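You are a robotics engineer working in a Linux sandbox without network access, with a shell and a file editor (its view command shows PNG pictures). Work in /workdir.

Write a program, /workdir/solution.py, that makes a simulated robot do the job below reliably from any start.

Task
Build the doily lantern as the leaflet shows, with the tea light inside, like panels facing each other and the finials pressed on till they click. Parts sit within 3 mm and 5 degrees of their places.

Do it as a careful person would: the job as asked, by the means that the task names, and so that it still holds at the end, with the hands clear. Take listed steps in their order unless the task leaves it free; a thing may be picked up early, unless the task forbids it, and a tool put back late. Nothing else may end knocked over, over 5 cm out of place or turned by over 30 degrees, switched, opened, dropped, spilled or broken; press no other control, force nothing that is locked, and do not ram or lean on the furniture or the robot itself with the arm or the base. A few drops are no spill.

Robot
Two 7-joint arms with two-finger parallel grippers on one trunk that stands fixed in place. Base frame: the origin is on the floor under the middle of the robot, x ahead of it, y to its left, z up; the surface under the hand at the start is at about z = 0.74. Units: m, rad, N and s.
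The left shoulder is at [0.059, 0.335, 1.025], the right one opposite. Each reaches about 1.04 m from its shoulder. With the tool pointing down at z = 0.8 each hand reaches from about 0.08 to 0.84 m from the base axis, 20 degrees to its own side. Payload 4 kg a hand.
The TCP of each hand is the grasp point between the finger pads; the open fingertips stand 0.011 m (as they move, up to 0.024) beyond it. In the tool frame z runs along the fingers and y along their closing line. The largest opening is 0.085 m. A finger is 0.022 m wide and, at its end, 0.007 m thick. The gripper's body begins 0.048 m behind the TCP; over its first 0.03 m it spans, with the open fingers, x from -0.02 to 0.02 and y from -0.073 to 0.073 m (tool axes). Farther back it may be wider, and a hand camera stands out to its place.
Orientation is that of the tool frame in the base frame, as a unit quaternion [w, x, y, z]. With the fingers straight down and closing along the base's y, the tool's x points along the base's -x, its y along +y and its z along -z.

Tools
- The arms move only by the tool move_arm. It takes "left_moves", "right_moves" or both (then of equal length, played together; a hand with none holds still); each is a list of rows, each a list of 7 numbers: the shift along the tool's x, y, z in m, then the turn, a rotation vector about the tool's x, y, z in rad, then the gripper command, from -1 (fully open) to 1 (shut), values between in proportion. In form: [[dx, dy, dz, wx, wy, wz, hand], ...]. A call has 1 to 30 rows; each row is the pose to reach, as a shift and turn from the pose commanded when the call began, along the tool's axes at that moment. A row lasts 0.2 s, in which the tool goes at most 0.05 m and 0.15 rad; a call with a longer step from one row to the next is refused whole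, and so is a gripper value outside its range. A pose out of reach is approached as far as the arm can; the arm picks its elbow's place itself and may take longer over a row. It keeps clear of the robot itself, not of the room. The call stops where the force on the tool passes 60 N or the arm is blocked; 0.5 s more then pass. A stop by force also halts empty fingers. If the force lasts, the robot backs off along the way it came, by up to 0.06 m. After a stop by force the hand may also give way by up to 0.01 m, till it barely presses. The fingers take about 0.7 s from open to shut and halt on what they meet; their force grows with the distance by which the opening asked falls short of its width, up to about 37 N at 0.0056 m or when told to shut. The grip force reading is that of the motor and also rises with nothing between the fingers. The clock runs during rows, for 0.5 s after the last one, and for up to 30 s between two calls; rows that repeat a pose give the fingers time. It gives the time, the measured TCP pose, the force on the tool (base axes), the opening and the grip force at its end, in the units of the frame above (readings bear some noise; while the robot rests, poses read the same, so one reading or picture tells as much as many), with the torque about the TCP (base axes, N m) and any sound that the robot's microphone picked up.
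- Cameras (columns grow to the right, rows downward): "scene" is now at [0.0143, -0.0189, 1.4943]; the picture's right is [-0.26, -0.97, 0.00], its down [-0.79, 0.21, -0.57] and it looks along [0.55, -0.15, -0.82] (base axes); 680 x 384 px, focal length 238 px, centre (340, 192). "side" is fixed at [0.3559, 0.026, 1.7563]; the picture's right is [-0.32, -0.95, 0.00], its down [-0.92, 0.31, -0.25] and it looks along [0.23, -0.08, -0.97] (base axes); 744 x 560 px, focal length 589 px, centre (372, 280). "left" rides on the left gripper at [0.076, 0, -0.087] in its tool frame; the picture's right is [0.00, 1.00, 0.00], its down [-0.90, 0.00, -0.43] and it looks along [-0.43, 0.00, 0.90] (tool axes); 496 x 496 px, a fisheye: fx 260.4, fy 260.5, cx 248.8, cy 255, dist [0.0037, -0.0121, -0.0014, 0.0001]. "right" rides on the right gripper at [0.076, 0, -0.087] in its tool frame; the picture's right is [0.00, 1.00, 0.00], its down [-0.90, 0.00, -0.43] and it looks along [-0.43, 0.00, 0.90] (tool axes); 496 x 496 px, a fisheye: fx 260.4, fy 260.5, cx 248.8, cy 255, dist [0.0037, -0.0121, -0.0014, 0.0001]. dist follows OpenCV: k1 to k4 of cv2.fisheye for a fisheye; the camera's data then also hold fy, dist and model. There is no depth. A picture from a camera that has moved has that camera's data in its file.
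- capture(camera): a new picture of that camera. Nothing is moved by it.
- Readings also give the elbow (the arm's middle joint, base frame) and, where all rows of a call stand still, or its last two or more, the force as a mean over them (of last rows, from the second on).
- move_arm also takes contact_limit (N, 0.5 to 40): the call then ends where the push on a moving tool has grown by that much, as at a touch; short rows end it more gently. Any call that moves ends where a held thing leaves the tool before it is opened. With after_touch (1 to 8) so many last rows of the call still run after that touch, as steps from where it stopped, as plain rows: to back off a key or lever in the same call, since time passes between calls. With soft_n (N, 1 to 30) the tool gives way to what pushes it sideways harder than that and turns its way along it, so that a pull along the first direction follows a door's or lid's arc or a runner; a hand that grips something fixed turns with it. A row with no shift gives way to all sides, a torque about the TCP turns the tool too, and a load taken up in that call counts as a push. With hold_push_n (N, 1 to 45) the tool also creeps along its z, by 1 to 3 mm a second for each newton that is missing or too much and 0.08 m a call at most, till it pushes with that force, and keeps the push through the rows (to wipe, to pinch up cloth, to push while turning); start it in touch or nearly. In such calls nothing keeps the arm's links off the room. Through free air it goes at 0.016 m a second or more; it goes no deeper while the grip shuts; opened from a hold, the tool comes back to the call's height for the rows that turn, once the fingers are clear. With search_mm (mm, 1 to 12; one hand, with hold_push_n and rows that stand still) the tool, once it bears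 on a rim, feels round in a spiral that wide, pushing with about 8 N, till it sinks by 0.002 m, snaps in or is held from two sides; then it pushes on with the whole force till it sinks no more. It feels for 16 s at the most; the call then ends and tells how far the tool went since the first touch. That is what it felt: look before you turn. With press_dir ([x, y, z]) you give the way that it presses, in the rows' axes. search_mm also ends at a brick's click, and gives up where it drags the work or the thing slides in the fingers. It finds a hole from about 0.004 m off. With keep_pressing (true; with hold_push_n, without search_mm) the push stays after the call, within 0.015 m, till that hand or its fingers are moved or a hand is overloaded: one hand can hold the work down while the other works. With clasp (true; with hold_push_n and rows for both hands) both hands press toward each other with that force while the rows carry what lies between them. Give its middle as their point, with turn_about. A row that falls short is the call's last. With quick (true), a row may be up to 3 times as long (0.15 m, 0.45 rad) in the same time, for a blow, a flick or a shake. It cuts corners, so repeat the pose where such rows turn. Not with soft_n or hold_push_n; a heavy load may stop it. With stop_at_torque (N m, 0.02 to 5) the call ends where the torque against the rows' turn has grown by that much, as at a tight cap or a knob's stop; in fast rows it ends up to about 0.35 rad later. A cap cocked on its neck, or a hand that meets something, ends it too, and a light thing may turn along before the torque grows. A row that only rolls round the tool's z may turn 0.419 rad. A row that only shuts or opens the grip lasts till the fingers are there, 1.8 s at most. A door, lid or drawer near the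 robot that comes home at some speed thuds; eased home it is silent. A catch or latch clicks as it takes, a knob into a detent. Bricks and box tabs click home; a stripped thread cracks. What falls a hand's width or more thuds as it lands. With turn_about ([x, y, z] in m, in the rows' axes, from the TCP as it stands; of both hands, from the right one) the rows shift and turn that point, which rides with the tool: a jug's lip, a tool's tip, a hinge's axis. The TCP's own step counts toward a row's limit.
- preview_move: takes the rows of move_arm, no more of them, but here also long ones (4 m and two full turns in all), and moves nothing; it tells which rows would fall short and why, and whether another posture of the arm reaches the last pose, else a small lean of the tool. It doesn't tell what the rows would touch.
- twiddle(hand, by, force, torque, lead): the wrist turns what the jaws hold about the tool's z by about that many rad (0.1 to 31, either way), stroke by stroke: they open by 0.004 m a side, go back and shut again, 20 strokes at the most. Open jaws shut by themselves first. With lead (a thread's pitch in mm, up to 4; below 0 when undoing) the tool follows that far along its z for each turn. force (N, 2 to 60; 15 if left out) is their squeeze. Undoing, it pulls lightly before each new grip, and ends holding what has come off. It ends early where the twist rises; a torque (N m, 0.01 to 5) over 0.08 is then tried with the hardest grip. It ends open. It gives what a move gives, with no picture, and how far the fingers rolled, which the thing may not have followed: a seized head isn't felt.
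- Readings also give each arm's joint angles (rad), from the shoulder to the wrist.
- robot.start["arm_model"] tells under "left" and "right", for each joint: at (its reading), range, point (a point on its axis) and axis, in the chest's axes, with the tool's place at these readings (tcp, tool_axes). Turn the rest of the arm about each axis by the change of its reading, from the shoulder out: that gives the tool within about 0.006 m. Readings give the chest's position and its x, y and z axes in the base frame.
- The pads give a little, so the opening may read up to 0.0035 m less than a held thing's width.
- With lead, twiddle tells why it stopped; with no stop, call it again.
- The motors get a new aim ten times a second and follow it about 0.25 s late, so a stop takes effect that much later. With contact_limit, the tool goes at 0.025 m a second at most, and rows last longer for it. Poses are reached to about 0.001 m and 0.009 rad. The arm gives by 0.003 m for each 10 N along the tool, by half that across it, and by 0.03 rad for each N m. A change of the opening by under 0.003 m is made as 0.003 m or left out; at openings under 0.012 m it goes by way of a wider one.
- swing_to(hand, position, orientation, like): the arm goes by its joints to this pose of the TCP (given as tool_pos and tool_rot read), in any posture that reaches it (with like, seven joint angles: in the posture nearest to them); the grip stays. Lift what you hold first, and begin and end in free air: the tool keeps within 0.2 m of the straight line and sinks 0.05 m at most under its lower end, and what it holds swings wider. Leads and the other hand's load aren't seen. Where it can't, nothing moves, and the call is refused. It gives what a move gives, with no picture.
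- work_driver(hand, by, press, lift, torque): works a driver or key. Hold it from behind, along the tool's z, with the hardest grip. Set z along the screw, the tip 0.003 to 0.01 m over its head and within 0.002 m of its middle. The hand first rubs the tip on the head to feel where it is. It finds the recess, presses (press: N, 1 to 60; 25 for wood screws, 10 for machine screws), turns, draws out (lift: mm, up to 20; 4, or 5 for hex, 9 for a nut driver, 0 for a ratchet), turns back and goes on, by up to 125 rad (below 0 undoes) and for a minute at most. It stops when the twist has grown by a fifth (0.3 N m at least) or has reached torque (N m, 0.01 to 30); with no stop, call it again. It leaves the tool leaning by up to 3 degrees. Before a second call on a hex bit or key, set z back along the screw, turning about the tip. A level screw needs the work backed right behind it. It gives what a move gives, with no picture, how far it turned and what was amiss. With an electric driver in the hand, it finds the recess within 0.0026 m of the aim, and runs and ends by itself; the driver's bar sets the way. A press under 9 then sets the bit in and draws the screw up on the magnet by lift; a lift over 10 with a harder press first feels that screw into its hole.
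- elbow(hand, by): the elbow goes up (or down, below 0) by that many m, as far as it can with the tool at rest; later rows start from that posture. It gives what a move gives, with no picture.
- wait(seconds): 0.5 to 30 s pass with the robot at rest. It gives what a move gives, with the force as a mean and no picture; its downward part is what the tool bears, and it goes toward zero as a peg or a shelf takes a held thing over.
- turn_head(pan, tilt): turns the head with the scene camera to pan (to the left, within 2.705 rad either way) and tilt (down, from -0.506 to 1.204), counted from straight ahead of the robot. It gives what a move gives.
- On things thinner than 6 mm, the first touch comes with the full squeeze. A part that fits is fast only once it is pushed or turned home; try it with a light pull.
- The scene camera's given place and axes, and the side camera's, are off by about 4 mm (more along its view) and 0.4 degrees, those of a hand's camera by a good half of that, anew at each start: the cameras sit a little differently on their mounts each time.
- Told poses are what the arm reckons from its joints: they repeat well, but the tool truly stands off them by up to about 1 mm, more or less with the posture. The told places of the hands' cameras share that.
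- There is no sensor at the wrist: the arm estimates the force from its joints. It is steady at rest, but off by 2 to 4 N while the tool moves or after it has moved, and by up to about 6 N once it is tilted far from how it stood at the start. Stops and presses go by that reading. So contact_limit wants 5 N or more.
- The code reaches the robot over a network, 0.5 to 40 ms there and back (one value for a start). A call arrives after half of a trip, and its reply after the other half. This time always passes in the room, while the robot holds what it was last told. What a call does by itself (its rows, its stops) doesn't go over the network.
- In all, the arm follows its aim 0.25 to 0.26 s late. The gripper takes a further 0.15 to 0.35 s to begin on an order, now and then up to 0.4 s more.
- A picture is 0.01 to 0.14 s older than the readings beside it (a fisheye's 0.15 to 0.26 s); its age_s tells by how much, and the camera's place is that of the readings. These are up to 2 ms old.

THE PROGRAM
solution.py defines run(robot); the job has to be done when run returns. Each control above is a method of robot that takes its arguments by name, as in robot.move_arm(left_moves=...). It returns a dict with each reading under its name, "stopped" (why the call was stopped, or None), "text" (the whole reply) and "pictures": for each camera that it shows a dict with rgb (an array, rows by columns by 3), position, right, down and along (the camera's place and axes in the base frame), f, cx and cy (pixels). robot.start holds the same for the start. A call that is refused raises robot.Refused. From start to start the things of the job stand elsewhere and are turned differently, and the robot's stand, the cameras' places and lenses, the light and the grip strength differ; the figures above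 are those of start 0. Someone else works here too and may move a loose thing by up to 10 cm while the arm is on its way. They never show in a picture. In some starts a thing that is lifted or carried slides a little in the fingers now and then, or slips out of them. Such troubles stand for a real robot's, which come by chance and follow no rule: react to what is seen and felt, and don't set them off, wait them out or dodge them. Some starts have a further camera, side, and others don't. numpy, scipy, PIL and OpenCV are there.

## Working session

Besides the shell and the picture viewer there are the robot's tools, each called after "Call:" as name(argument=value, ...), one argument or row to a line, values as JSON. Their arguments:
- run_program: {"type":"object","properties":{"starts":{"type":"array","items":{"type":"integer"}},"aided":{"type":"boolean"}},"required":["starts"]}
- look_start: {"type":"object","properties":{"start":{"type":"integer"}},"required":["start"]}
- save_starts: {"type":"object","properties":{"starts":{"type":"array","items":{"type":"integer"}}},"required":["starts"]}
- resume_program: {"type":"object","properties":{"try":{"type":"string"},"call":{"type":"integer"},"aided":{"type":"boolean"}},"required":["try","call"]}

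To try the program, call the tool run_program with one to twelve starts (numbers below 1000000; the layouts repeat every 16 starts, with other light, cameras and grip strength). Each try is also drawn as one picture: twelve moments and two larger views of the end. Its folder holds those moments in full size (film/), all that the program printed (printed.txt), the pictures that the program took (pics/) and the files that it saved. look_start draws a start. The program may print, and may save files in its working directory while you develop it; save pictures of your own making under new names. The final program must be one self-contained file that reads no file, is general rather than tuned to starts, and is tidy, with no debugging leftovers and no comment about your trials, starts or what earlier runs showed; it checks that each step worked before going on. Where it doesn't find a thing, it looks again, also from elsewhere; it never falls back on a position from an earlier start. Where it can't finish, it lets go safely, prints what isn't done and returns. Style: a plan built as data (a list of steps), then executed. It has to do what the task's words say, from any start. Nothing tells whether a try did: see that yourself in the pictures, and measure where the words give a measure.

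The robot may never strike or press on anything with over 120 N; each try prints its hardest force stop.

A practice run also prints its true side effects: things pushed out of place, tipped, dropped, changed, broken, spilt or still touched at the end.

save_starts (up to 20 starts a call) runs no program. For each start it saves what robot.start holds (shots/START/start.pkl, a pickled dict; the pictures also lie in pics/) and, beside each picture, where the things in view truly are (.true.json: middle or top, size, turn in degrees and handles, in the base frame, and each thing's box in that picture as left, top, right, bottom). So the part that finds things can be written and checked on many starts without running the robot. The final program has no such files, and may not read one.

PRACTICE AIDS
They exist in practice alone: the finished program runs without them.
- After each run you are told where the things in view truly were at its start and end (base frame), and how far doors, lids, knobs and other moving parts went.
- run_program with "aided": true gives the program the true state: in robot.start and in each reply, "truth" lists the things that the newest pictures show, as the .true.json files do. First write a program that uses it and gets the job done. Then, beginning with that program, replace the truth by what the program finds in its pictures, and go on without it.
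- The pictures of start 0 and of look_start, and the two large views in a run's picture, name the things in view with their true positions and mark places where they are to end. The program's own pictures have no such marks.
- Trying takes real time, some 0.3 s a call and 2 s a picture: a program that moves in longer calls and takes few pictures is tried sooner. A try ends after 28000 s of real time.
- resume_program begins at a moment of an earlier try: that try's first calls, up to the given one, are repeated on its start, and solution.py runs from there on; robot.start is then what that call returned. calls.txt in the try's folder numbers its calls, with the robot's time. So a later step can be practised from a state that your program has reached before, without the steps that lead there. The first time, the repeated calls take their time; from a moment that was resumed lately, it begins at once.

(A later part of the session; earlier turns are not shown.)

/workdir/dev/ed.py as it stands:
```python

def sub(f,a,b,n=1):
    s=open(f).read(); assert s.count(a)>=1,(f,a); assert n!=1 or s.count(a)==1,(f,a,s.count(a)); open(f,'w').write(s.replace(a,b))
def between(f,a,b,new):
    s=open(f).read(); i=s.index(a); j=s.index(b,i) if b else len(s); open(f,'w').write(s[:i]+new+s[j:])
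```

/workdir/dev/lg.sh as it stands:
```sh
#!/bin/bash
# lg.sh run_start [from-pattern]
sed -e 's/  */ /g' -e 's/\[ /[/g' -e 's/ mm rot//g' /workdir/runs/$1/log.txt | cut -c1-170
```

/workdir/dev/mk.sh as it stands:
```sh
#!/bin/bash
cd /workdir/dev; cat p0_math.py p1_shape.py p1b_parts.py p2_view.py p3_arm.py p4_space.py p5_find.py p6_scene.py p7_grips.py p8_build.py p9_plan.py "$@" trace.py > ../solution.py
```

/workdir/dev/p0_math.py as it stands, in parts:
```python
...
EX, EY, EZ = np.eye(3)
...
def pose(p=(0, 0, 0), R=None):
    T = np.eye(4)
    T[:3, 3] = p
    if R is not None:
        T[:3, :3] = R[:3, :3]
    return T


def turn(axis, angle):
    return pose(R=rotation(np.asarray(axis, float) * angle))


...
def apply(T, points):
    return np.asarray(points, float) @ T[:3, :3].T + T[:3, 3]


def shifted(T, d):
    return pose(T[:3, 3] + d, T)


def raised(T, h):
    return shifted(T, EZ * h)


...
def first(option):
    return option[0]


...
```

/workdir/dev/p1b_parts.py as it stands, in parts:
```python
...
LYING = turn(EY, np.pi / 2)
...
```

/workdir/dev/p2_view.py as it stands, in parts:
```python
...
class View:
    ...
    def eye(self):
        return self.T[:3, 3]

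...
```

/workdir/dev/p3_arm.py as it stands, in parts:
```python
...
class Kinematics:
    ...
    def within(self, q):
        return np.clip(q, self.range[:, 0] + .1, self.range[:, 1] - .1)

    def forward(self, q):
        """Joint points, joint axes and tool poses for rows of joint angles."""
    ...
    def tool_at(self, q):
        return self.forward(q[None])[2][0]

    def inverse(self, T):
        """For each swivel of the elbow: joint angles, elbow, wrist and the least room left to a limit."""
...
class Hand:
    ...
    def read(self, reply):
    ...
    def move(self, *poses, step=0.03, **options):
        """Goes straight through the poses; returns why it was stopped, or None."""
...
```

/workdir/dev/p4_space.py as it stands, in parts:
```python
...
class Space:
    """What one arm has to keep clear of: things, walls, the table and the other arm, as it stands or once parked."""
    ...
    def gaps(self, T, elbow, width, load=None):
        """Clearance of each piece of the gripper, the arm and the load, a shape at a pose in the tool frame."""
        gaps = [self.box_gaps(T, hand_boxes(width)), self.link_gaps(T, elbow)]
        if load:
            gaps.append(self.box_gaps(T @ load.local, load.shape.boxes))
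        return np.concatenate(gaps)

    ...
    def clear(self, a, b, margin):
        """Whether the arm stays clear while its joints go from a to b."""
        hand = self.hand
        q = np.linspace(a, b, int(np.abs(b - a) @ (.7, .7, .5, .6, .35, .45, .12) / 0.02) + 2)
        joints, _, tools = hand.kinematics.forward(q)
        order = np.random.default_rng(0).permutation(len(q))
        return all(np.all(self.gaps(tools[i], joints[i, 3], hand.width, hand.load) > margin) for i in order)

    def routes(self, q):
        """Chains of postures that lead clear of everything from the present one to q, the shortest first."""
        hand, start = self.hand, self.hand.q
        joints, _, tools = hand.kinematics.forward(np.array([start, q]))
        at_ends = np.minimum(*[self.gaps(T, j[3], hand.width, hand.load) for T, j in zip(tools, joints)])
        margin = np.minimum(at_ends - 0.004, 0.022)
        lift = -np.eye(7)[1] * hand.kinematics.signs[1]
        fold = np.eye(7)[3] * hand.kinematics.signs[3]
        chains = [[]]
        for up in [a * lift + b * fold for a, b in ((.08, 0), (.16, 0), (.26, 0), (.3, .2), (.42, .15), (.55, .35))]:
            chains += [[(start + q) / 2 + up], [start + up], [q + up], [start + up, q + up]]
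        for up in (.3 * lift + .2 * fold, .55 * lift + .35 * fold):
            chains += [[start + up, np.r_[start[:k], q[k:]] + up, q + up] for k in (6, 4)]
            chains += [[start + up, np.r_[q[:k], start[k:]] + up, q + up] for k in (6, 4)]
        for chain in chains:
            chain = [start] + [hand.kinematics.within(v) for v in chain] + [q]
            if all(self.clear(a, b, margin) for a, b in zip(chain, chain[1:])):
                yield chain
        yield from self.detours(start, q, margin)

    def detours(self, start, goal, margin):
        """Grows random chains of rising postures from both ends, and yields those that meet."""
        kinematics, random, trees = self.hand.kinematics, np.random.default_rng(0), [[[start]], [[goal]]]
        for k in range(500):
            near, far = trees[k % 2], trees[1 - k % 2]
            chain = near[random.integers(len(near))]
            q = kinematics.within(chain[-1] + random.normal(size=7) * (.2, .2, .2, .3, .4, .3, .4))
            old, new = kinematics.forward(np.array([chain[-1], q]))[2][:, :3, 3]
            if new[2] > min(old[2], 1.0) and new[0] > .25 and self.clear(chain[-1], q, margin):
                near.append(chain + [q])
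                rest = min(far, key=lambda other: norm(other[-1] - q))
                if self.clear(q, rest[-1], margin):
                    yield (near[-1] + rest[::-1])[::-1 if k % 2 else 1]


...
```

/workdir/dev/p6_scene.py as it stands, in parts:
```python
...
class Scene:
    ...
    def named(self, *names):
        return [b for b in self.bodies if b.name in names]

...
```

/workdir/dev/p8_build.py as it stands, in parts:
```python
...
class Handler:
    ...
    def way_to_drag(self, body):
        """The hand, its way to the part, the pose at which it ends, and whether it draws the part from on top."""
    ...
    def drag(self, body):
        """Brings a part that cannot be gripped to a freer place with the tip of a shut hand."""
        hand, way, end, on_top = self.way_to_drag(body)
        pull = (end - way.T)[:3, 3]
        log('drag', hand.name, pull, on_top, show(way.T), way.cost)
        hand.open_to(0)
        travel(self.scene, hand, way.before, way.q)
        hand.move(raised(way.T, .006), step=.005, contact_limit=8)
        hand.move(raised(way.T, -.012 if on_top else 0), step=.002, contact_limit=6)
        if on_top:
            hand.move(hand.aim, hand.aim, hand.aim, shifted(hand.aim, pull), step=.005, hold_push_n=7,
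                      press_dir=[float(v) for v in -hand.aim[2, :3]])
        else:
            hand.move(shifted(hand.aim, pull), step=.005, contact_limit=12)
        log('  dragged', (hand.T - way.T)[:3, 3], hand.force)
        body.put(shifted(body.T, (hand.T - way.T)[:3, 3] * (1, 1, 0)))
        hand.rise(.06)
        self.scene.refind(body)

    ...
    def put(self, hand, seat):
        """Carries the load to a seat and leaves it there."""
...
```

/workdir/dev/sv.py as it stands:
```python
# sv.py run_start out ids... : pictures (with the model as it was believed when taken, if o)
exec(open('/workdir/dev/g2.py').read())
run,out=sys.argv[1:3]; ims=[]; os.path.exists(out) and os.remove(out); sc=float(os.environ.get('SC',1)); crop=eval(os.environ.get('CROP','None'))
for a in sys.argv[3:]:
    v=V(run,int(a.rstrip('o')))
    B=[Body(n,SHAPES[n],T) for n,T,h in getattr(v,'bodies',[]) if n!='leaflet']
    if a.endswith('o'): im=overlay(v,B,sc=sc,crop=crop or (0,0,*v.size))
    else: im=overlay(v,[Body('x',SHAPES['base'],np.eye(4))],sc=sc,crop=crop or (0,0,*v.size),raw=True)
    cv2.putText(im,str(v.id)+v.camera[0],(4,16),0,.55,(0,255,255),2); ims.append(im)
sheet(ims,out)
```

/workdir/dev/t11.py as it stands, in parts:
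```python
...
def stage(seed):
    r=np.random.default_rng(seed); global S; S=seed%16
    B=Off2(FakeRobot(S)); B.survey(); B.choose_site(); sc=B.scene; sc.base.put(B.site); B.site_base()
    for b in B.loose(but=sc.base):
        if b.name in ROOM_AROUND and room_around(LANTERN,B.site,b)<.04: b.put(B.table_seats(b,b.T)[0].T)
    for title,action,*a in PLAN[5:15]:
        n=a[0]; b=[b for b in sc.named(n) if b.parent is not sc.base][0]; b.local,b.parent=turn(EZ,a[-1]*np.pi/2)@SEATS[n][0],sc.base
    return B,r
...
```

```bash
cd /workdir/dev; sed -i '2s/.*/exec(open("\/workdir\/dev\/t10.py").read().split("\\nif __name__")[0])/' t11.py
export OMP_NUM_THREADS=1; (timeout 560 python t11.py 0 1 2 3 4 5 6 7 > /tmp/o1.txt 2>&1 &); timeout 560 python t11.py 8 9 10 11 12 13 14 15; cat /tmp/o1.txt
```

```text
8 [ 0.59 -0.03] s0 y90 g0 NONE | s1 y-11 g0 grip24 | s2 y-167 g0 grip19 | s3 y77 g12 grip26 | 77s
9 [ 0.47 -0.17] s0 y90 g5 sweep | s1 y7 g12 grip5 | s2 y10 g0 sweep | s3 y-90 g12 grip25 | 45s
10 [ 0.41 -0.06] s0 y83 g12 grip27 | s1 y-90 g5 grip28 | s2 y90 g12 sweep NOROUTE | s3 y-57 g12 grip28 | 38s
11 [ 0.44 -0.04] s0 y51 g5 grip26 | s1 y59 g0 sweep | 15s
12 [ 0.49 -0.07] s0 y90 g0 sweep | s1 y92 g5 sweep | s2 y-15 g0 sweep | s3 y-90 g0 sweep | 92s
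13 [ 0.46 -0.04] s0 y90 g12 grip27 | s1 y30 g5 sweep | s2 y34 g0 sweep | s3 y-90 g12 grip25 | 25s
14 [ 0.47 -0.18] s0 y90 g5 sweep | s1 y90 g12 grip27 | s2 y-130 g5 grip22 | s3 y-64 g0 sweep | 45s
15 [ 0.49 -0.03] s0 y90 g0 sweep | s1 y58 g5 sweep | s2 y90 g12 grip27 | s3 y17 g0 sweep | 62s
0 [ 0.5  -0.12] s0 y-90 g0 sweep | s1 y-33 g5 sweep | s2 y-90 g12 grip25 | s3 y13 g5 grip5 | 30s
1 [ 0.46 -0.09] s0 y90 g0 sweep | s1 y-90 g12 grip25 | s2 y11 g12 grip3 | s3 y90 g0 sweep | 73s
2 [ 0.45 -0.01] s0 y-90 g12 grip25 | s1 y-67 g0 sweep | s2 y-90 g5 grip25 | s3 y-91 g0 sweep | 59s
3 [ 0.42 -0.15] s0 y90 g12 grip27 | s1 y37 g0 sweep | s2 y-90 g0 sweep | s3 y90 g5 grip27 | 63s
4 [ 0.56 -0.03] s0 y-154 g12 sweep | s1 y-116 g12 sweep | s2 y-90 g12 grip25 | s3 y-43 g12 grip8 | 42s
5 [ 0.42 -0.06] s0 y-90 g5 sweep | s1 y21 g0 sweep | s2 y90 g5 sweep NOROUTE | s3 y90 g12 grip27 | 72s
6 [0.41 0.02] s1 y-90 g5 grip28 | s2 y-87 g0 sweep | s3 y3 g12 grip3 | 16s
```

```bash
cd /workdir/dev; ./lg.sh 025_start2 | awk -F'[][ ]' '$2>=222' | grep -v match | cut -c1-140 | head -12; grep -E "^#(18[6-9]|19[0-6]) " ../runs/025_start4/trace.txt | cut -c1-170; OMP_NUM_THREADS=1 SC=2 CROP="(120,120,380,380)" python sv.py 025_start2 /tmp/a.png 222o 233o 236o 248o 251o
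```

```text
[222 209s] refound finial [0.33 0.001 0.748] [334.75 10.38 748.06] [86.1 62.56 -94.83] 0.92
[222 211s] choose finial ('right', 28) 1.78
[232 214s] confirm finial 0.90 0.90 [-0.04 0.21 -0.01] [1.07 0.17 -0. ]
[248 216s] confirm finial 0.53 0.44 [1.97 0.53 20.72] [44.98 -167.86 -0. ]
[248 216s] FAILED the finial is not where it was
[258 217s] refound finial [0.462 -0.3 0.748] [467.32 -290.59 747.88] [90.46 46.42 -82.09] 0.89
[264 219s] refound finial [0.463 -0.302 0.748] [467.83 -291.84 748.02] [84.87 63.47 -93.76] 0.87
#186 t=548 L move_ n1 d=[0.0, 0.0, 0.0]  -> p=[340.1, 378.9, 1100.0] F=[-0.1, 0.9, 2.1] w=0.0 g=19.1 
#187 t=550 R swing   -> p=[482.7, -230.1, 1058.2] F=[-0.1, 0.1, -0.7] w=84.8 g=0.1 armgap min [372, 438, 370, 390] end [593, 612, 603, 611]
#188 t=552 R swing   -> p=[339.6, -378.8, 1099.5] F=[-1.1, -0.4, 0.0] w=84.8 g=0.1 armgap min [594, 613, 604, 612] end [660, 757, 757, 757]
#189 t=557 L swing   -> p=[450.2, 72.5, 906.7] F=[-0.5, -0.4, 1.3] w=0.0 g=18.5 armgap min [462, 502, 453, 460] end [462, 502, 453, 460]
#190 t=559 L swing   -> p=[481.1, 23.1, 809.2] F=[-1.2, 0.6, 1.4] w=0.0 g=18.9 armgap min [428, 498, 405, 443] end [428, 509, 405, 444]
#191 t=560 L move_ n7 d=[14.4, 0.0, 30.8] {'contact_limit': 8} -> p=[480.4, 22.8, 775.7] F=[-0.4, 0.3, 1.1] w=0.0 g=18.3 
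#192 t=562 L move_ n4 d=[2.5, 0.0, 5.4] {'contact_limit': 6} -> p=[480.8, 22.8, 769.0] F=[-0.6, 0.2, 1.3] w=0.0 g=18.8 
#193 t=568 L move_ n30 d=[0.0, -146.4, 0.0] {'contact_limit': 12} -> p=[481.2, -123.7, 769.5] F=[-0.3, 0.2, 0.4] w=0.0 g=25.3 
#194 t=570 L move_ n3 d=[0.0, -14.6, 0.0] {'contact_limit': 12} -> p=[481.1, -138.2, 769.5] F=[-0.8, 0.0, 1.5] w=0.0 g=25.6 
#195 t=572 L move_ n7 d=[-25.4, 0.0, -54.4] {'contact_limit': 10} -> p=[481.1, -138.1, 829.7] F=[-0.2, 0.0, 0.3] w=0.0 g=25.9 
#196 t=573 R move_ n1 d=[0.0, 0.0, 0.0]  -> p=[340.2, -378.4, 1099.5] F=[-1.3, 0.3, -0.6] w=84.8 g=0.1 
```

View /tmp/a.png

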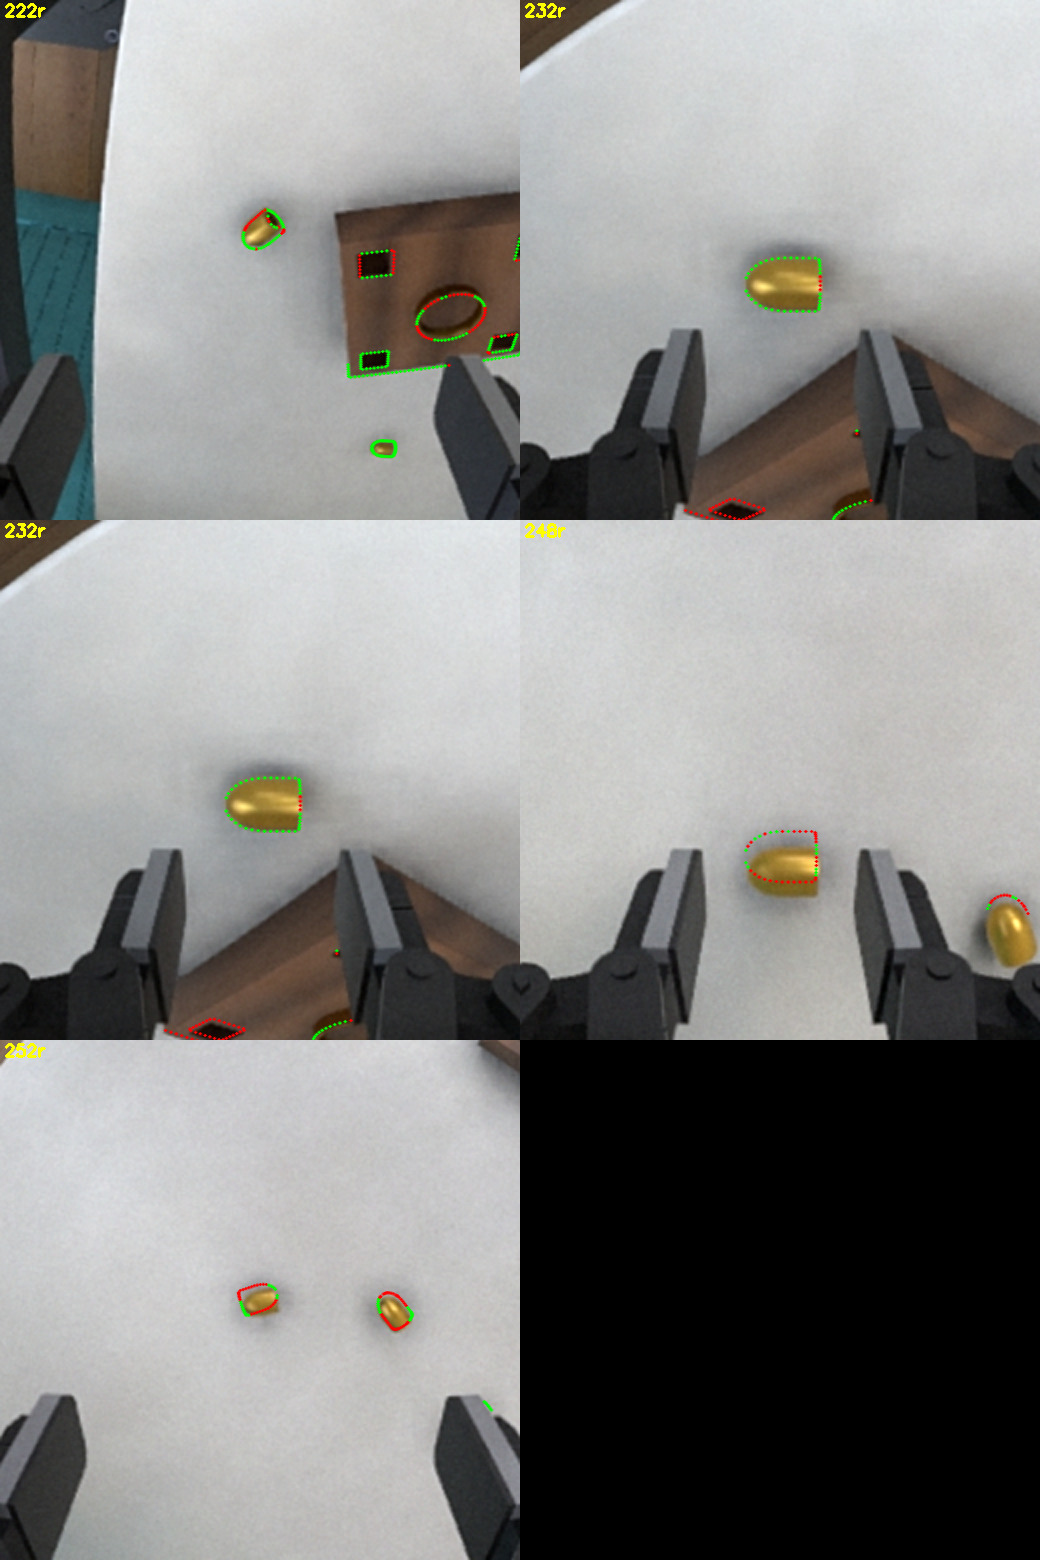

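```bash
cd /workdir/dev; python - <<'E'
exec(open('ed.py').read())
between('p4_space.py','    def routes(self, q):','    def detours(','''    def backed(self, q):
        """The posture near q in which the tool has drawn back and up."""
        kinematics = self.hand.kinematics
        postures = kinematics.inverse(raised(kinematics.tool_at(q) @ pose(-EZ * .06), .05))[0]
        return kinematics.within(postures[np.abs(postures - q).max(1).argmin()])

    def arches(self, start, goal):
        """Chains of postures between two others, which rise ever higher on the way."""
        kinematics, chains = self.hand.kinematics, [[]]
        lift, fold = -np.eye(7)[1] * kinematics.signs[1], np.eye(7)[3] * kinematics.signs[3]
        for up in [a * lift + b * fold for a, b in ((.08, 0), (.16, 0), (.26, 0), (.3, .2), (.42, .15), (.55, .35))]:
            chains += [[(start + goal) / 2 + up], [start + up], [goal + up], [start + up, goal + up]]
        for up in (.3 * lift + .2 * fold, .55 * lift + .35 * fold):
            chains += [[start + up, np.r_[start[:k], goal[k:]] + up, goal + up] for k in (6, 4)]
            chains += [[start + up, np.r_[goal[:k], start[k:]] + up, goal + up] for k in (6, 4)]
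        return [[kinematics.within(q) for q in chain] for chain in chains]

    def routes(self, q):
        """Chains of postures that lead clear of everything from the present one to q, the shortest first."""
        hand, start = self.hand, self.hand.q
        joints, _, tools = hand.kinematics.forward(np.array([start, q]))
        at_ends = np.minimum(*[self.gaps(T, j[3], hand.width, hand.load) for T, j in zip(tools, joints)])
        margin = np.minimum(at_ends - 0.004, 0.022)
        passable = lambda chain: all(self.clear(a, b, margin) for a, b in zip(chain, chain[1:]))
        heads = [chain for chain in ([start], [start, self.backed(start)]) if passable(chain)]
        tails = [chain for chain in ([q], [self.backed(q), q]) if passable(chain)]
        for head, tail in itertools.product(heads, tails):
            for arch in self.arches(head[-1], tail[0]):
                if passable(head[-1:] + arch + tail[:1]):
                    yield head + arch + tail
        for chain in self.detours(heads[-1][-1], tails[-1][0], margin):
            yield heads[-1] + chain[1:-1] + tails[-1]

''')
sub('p8_build.py',"hand.move(shifted(hand.aim, pull), step=.005, contact_limit=12)","hand.move(shifted(hand.aim, pull), step=.003, contact_limit=8)")
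E
export OMP_NUM_THREADS=1; (timeout 560 python t11.py 5 > /tmp/o1.txt 2>&1 &); timeout 560 python t11.py 10; sleep 40; cat /tmp/o1.txt
```

```text
10 [ 0.41 -0.06] s0 y83 g12 grip27 | s1 y-90 g5 grip28 | s2 y90 g12 sweep NOROUTE | s3 y-57 g12 grip28 | 39s
5 [ 0.42 -0.06] s0 y-90 g5 sweep | s1 y21 g0 sweep | s2 y90 g5 sweep NOROUTE | s3 y90 g12 grip27 | 76s
```

```bash
cd /workdir/dev; cat > /tmp/y.py <<'E'
exec(open('/workdir/dev/t11.py').read().split("\nif __name__")[0])
B,r=stage(10); sc=B.scene; base=sc.base; f=sc.named('finial')[0]
L=pose((0,0,.0079))@turn(EZ,np.pi/2)@LYING@pose(-f.shape.middle)
L=shifted(L,EX*(.064+.005-apply(L,f.shape.corners)[:,0].min())); f.put(base.T@turn(EZ,np.pi)@L)
h,w,e,top=B.way_to_drag(f); h.width=0
print(h.name,w.before.round(2),w.q,h.q)
sp=Space(sc,h); k=h.kinematics
for q in (w.q,sp.backed(w.q)):
    j,_,T=k.forward(q[None]); print(q.round(2),T[0,:3,3],(sp.gaps(T[0],j[0,3],0)*1000).round())
t=time.time(); print(len(list(itertools.islice(sp.routes(w.q),1))),time.time()-t)
E
OMP_NUM_THREADS=1 python /tmp/y.py
```

```text
left [[-0.91  0.    0.42  0.32]
 [ 0.    1.   -0.   -0.03]
 [-0.42  0.   -0.91  0.81]
 [ 0.    0.    0.    1.  ]] [ 0.7828  0.6949 -0.63    2.0667  1.2793  0.8481  0.7992] [-0.1768 -0.0671  0.      1.7493  0.0001  1.4593  2.7   ]
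[ 0.78  0.69 -0.63  2.07  1.28  0.85  0.8 ] [ 0.3176 -0.0237  0.8141] [ 18.  20.  25.  25.  18.  20.  25.  25.  33.  27.  43.  29.  16.  40.  14. 112.  55.  56.]
[ 0.66  0.47 -0.87  2.    0.97  1.03  1.07] [ 0.2872 -0.0155  0.9228] [111. 107. 104.  84. 111. 107. 104.  84.  69.  58.  34. 106. -14.  10. -17.  70.  24. 102.]
0 8.738295555114746
```

```bash
cd /workdir/dev; python - <<'E'
exec(open('ed.py').read())
between('p4_space.py','    def backed(self, q):','    def arches(','''    def exits(self, q, margin):
        """The posture q, and a clear leg from it on which the tool draws back, rises or goes out sideways."""
        kinematics, T = self.hand.kinematics, self.hand.kinematics.tool_at(q)
        for shift in (.05 * EZ - .06 * T[:3, 2], .12 * EZ, .05 * EZ + .14 * self.hand.side * EY):
            postures = kinematics.inverse(shifted(T, shift))[0]
            out = kinematics.within(postures[np.abs(postures - q).max(1).argmin()])
            if self.clear(q, out, margin):
                return [[q], [q, out]]
        return [[q]]

''')
between('p4_space.py','        passable = lambda chain','    def detours(','''        heads, tails = self.exits(start, margin), self.exits(q, margin)
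        for head, tail in itertools.product(heads, tails):
            for arch in self.arches(head[-1], tail[-1]):
                if all(self.clear(a, b, margin) for a, b in zip(head[-1:] + arch, arch + tail[-1:])):
                    yield head + arch + tail[::-1]
        for chain in self.detours(heads[-1][-1], tails[-1][-1], margin):
            yield heads[-1] + chain[1:-1] + tails[-1][::-1]

''')
E
export OMP_NUM_THREADS=1; (timeout 560 python t11.py 5 > /tmp/o1.txt 2>&1 &); timeout 560 python t11.py 10; timeout 100 python t7.py 2 | cut -c1-250; cat /tmp/o1.txt; ./mk.sh
```

```text
10 [ 0.41 -0.06] s0 y83 g12 grip27 | s1 y-90 g5 grip28 | s2 y90 g12 sweep NOROUTE | s3 y-57 g12 grip28 | 36s
2 25s 102sw te:r4=0.43 po:r50=0.97 <no watcher> po:l13=1.26 po:l67=1.43 po:l66=0.48 pi:l2=0.34 pi:l2=0.36 bl:l2=0.25 bl:l2=0.25 ro:l2=1.07 fi:r3=0.8 fi:l0=1.15 fi:r0=1.05 fi:-=3 fi:r14=0.72 ->(0.51,-0.25) fi:r5=1.39
```

```bash
cd /workdir/dev; cat /tmp/o1.txt; python - <<'E'
s=open('/tmp/y.py').read()
s=s[:s.index('for q in')]+'''
j,_,T=k.forward(np.array([h.q,w.q])); m=np.minimum(np.minimum(*[sp.gaps(a,b[3],0) for a,b in zip(T,j)])-.004,.022); print((m*1000).round())
T0=T[1]
for sh in (.05*EZ-.06*T0[:3,2],.12*EZ,.05*EZ+.14*h.side*EY):
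    P=k.inverse(shifted(T0,sh))[0]; o=k.within(P[np.abs(P-w.q).max(1).argmin()]); j,_,TT=k.forward(np.linspace(w.q,o,8))
    print(o.round(2),(np.min([sp.gaps(a,b[3],0) for a,b in zip(TT,j)],0)*1000).round())
'''
open('/tmp/y.py','w').write(s)
E
OMP_NUM_THREADS=1 python /tmp/y.py | tail -4
```

```text
5 [ 0.42 -0.06] s0 y-90 g5 sweep | s1 y21 g0 sweep | s2 y90 g5 sweep NOROUTE | s3 y90 g12 grip27 | 69s
[14. 16. 21. 21. 14. 16. 21. 21. 22. 22. 22. 22. 12. 22. 10. 22. 22. 22.]
[ 0.66  0.47 -0.87  2.    0.97  1.03  1.07] [ 18.  20.  25.  23.  18.  20.  25.  25.  33.  27.  34.  29. -14.  10. -17.  70.  24.  56.]
[ 0.58  0.46 -0.88  1.95  0.95  1.05  1.17] [12. 11. 13. 13. 12. 11. 16. 17. 28. 27. 43. 29. 11. 34.  8. 74. 49. 56.]
[ 0.44  0.35 -0.74  2.43  1.26  0.66  0.9 ] [17. 17. 24. 23. 16. 17. 22. 17. 27. 25. 43. 29. 10. 33.  7. 49. 48. 56.]
```

```bash
cd /workdir/dev; python - <<'E'
exec(open('ed.py').read())
sub('p4_space.py','''    def exits(self, q, margin):''','''    def margin(self, *postures):
        """The clearance to keep on the way between postures: ample, or nearly as much as they have themselves."""
        hand = self.hand
        joints, _, tools = hand.kinematics.forward(np.array(postures))
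        gaps = [self.gaps(T, j[3], hand.width, hand.load) for T, j in zip(tools, joints)]
        return np.minimum(np.min(gaps, 0) - 0.004, 0.022)

    def exits(self, q):''')
sub('p4_space.py','if self.clear(q, out, margin):\n                return [[q], [q, out]]','if self.clear(q, out, np.minimum(self.margin(q), .006)):\n                return [[q], [q, out]]')
between('p4_space.py','        hand, start = self.hand, self.hand.q\n        joints, _, tools','    def detours(','''        heads, tails = self.exits(self.hand.q), self.exits(q)
        for head, tail in itertools.product(heads, tails):
            margin = self.margin(head[-1], tail[-1])
            for arch in self.arches(head[-1], tail[-1]):
                if all(self.clear(a, b, margin) for a, b in zip(head[-1:] + arch, arch + tail[-1:])):
                    yield head + arch + tail[::-1]
        for chain in self.detours(head[-1], tail[-1], margin):
            yield head + chain[1:-1] + tail[::-1]

''')
E
export OMP_NUM_THREADS=1; (timeout 560 python t11.py 5 > /tmp/o1.txt 2>&1 &); timeout 560 python t11.py 10; timeout 100 python t7.py 7 | cut -c1-250; sleep 10; cat /tmp/o1.txt; ./mk.sh; cp p*.py bak4/
```

```text
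10 [ 0.41 -0.06] s0 y83 g12 grip27 | s1 y-90 g5 grip28 | s2 y90 g12 sweep | s3 y-57 g12 grip28 | 28s
7 37s 127sw ba:r4=0.25 ->(0.49,-0.25) te:r4=0.48 po:r48=0.59 po:l28=0.56 po:l67=1.83 po:l10=0.48 pi:r3=1.22 pi:l4=1.17 bl:r3=0.67 bl:r3=0.69 ro:r3=0.25 fi:r6=1.57 fi:r2=0.98 fi:l2=1.52 fi:-=3 fi:l17=0.96 ->(0.51,-0.03) fi:r3=1.06 <no watcher>
5 [ 0.42 -0.06] s0 y-90 g5 sweep | s1 y21 g0 sweep | s2 y90 g5 sweep | s3 y90 g12 grip27 | 61s
```

```bash
cd /workdir; ls dev; wc -l dev/p*.py; ls runs | tail -8
```

```text
b1.py
bak
bak2
bak3
bak4
cache.py
dbg.py
drop.py
e1.py
e10.py
e2.py
e3.py
e4.py
e5.py
e6.py
e7.py
e8.py
e9.py
ed.py
eh.py
fake.py
g1.py
g2.py
lg.sh
lib0.py
mk.sh
mont.py
off.py
old_arm.py
old_parts.py
p0_math.py
p1_shape.py
p1b_parts.py
p2_view.py
p3_arm.py
p4_space.py
p5_find.py
p6_scene.py
p7_grips.py
p8_build.py
p9_plan.py
slides.py
sv.py
t1.py
t10.py
t11.py
t2.py
t3.py
t4.py
t5.py
t6.py
t7.py
t8.py
t9.py
tr.sh
trace.py
truth.py
   107 dev/p0_math.py
   136 dev/p1_shape.py
   106 dev/p1b_parts.py
   255 dev/p2_view.py
   214 dev/p3_arm.py
   231 dev/p4_space.py
   191 dev/p5_find.py
   358 dev/p6_scene.py
   143 dev/p7_grips.py
   400 dev/p8_build.py
   211 dev/p9_plan.py
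  2352 total
024_start32
024_start33
024_start34
024_start35
025_start14
025_start2
025_start4
025_start9
```

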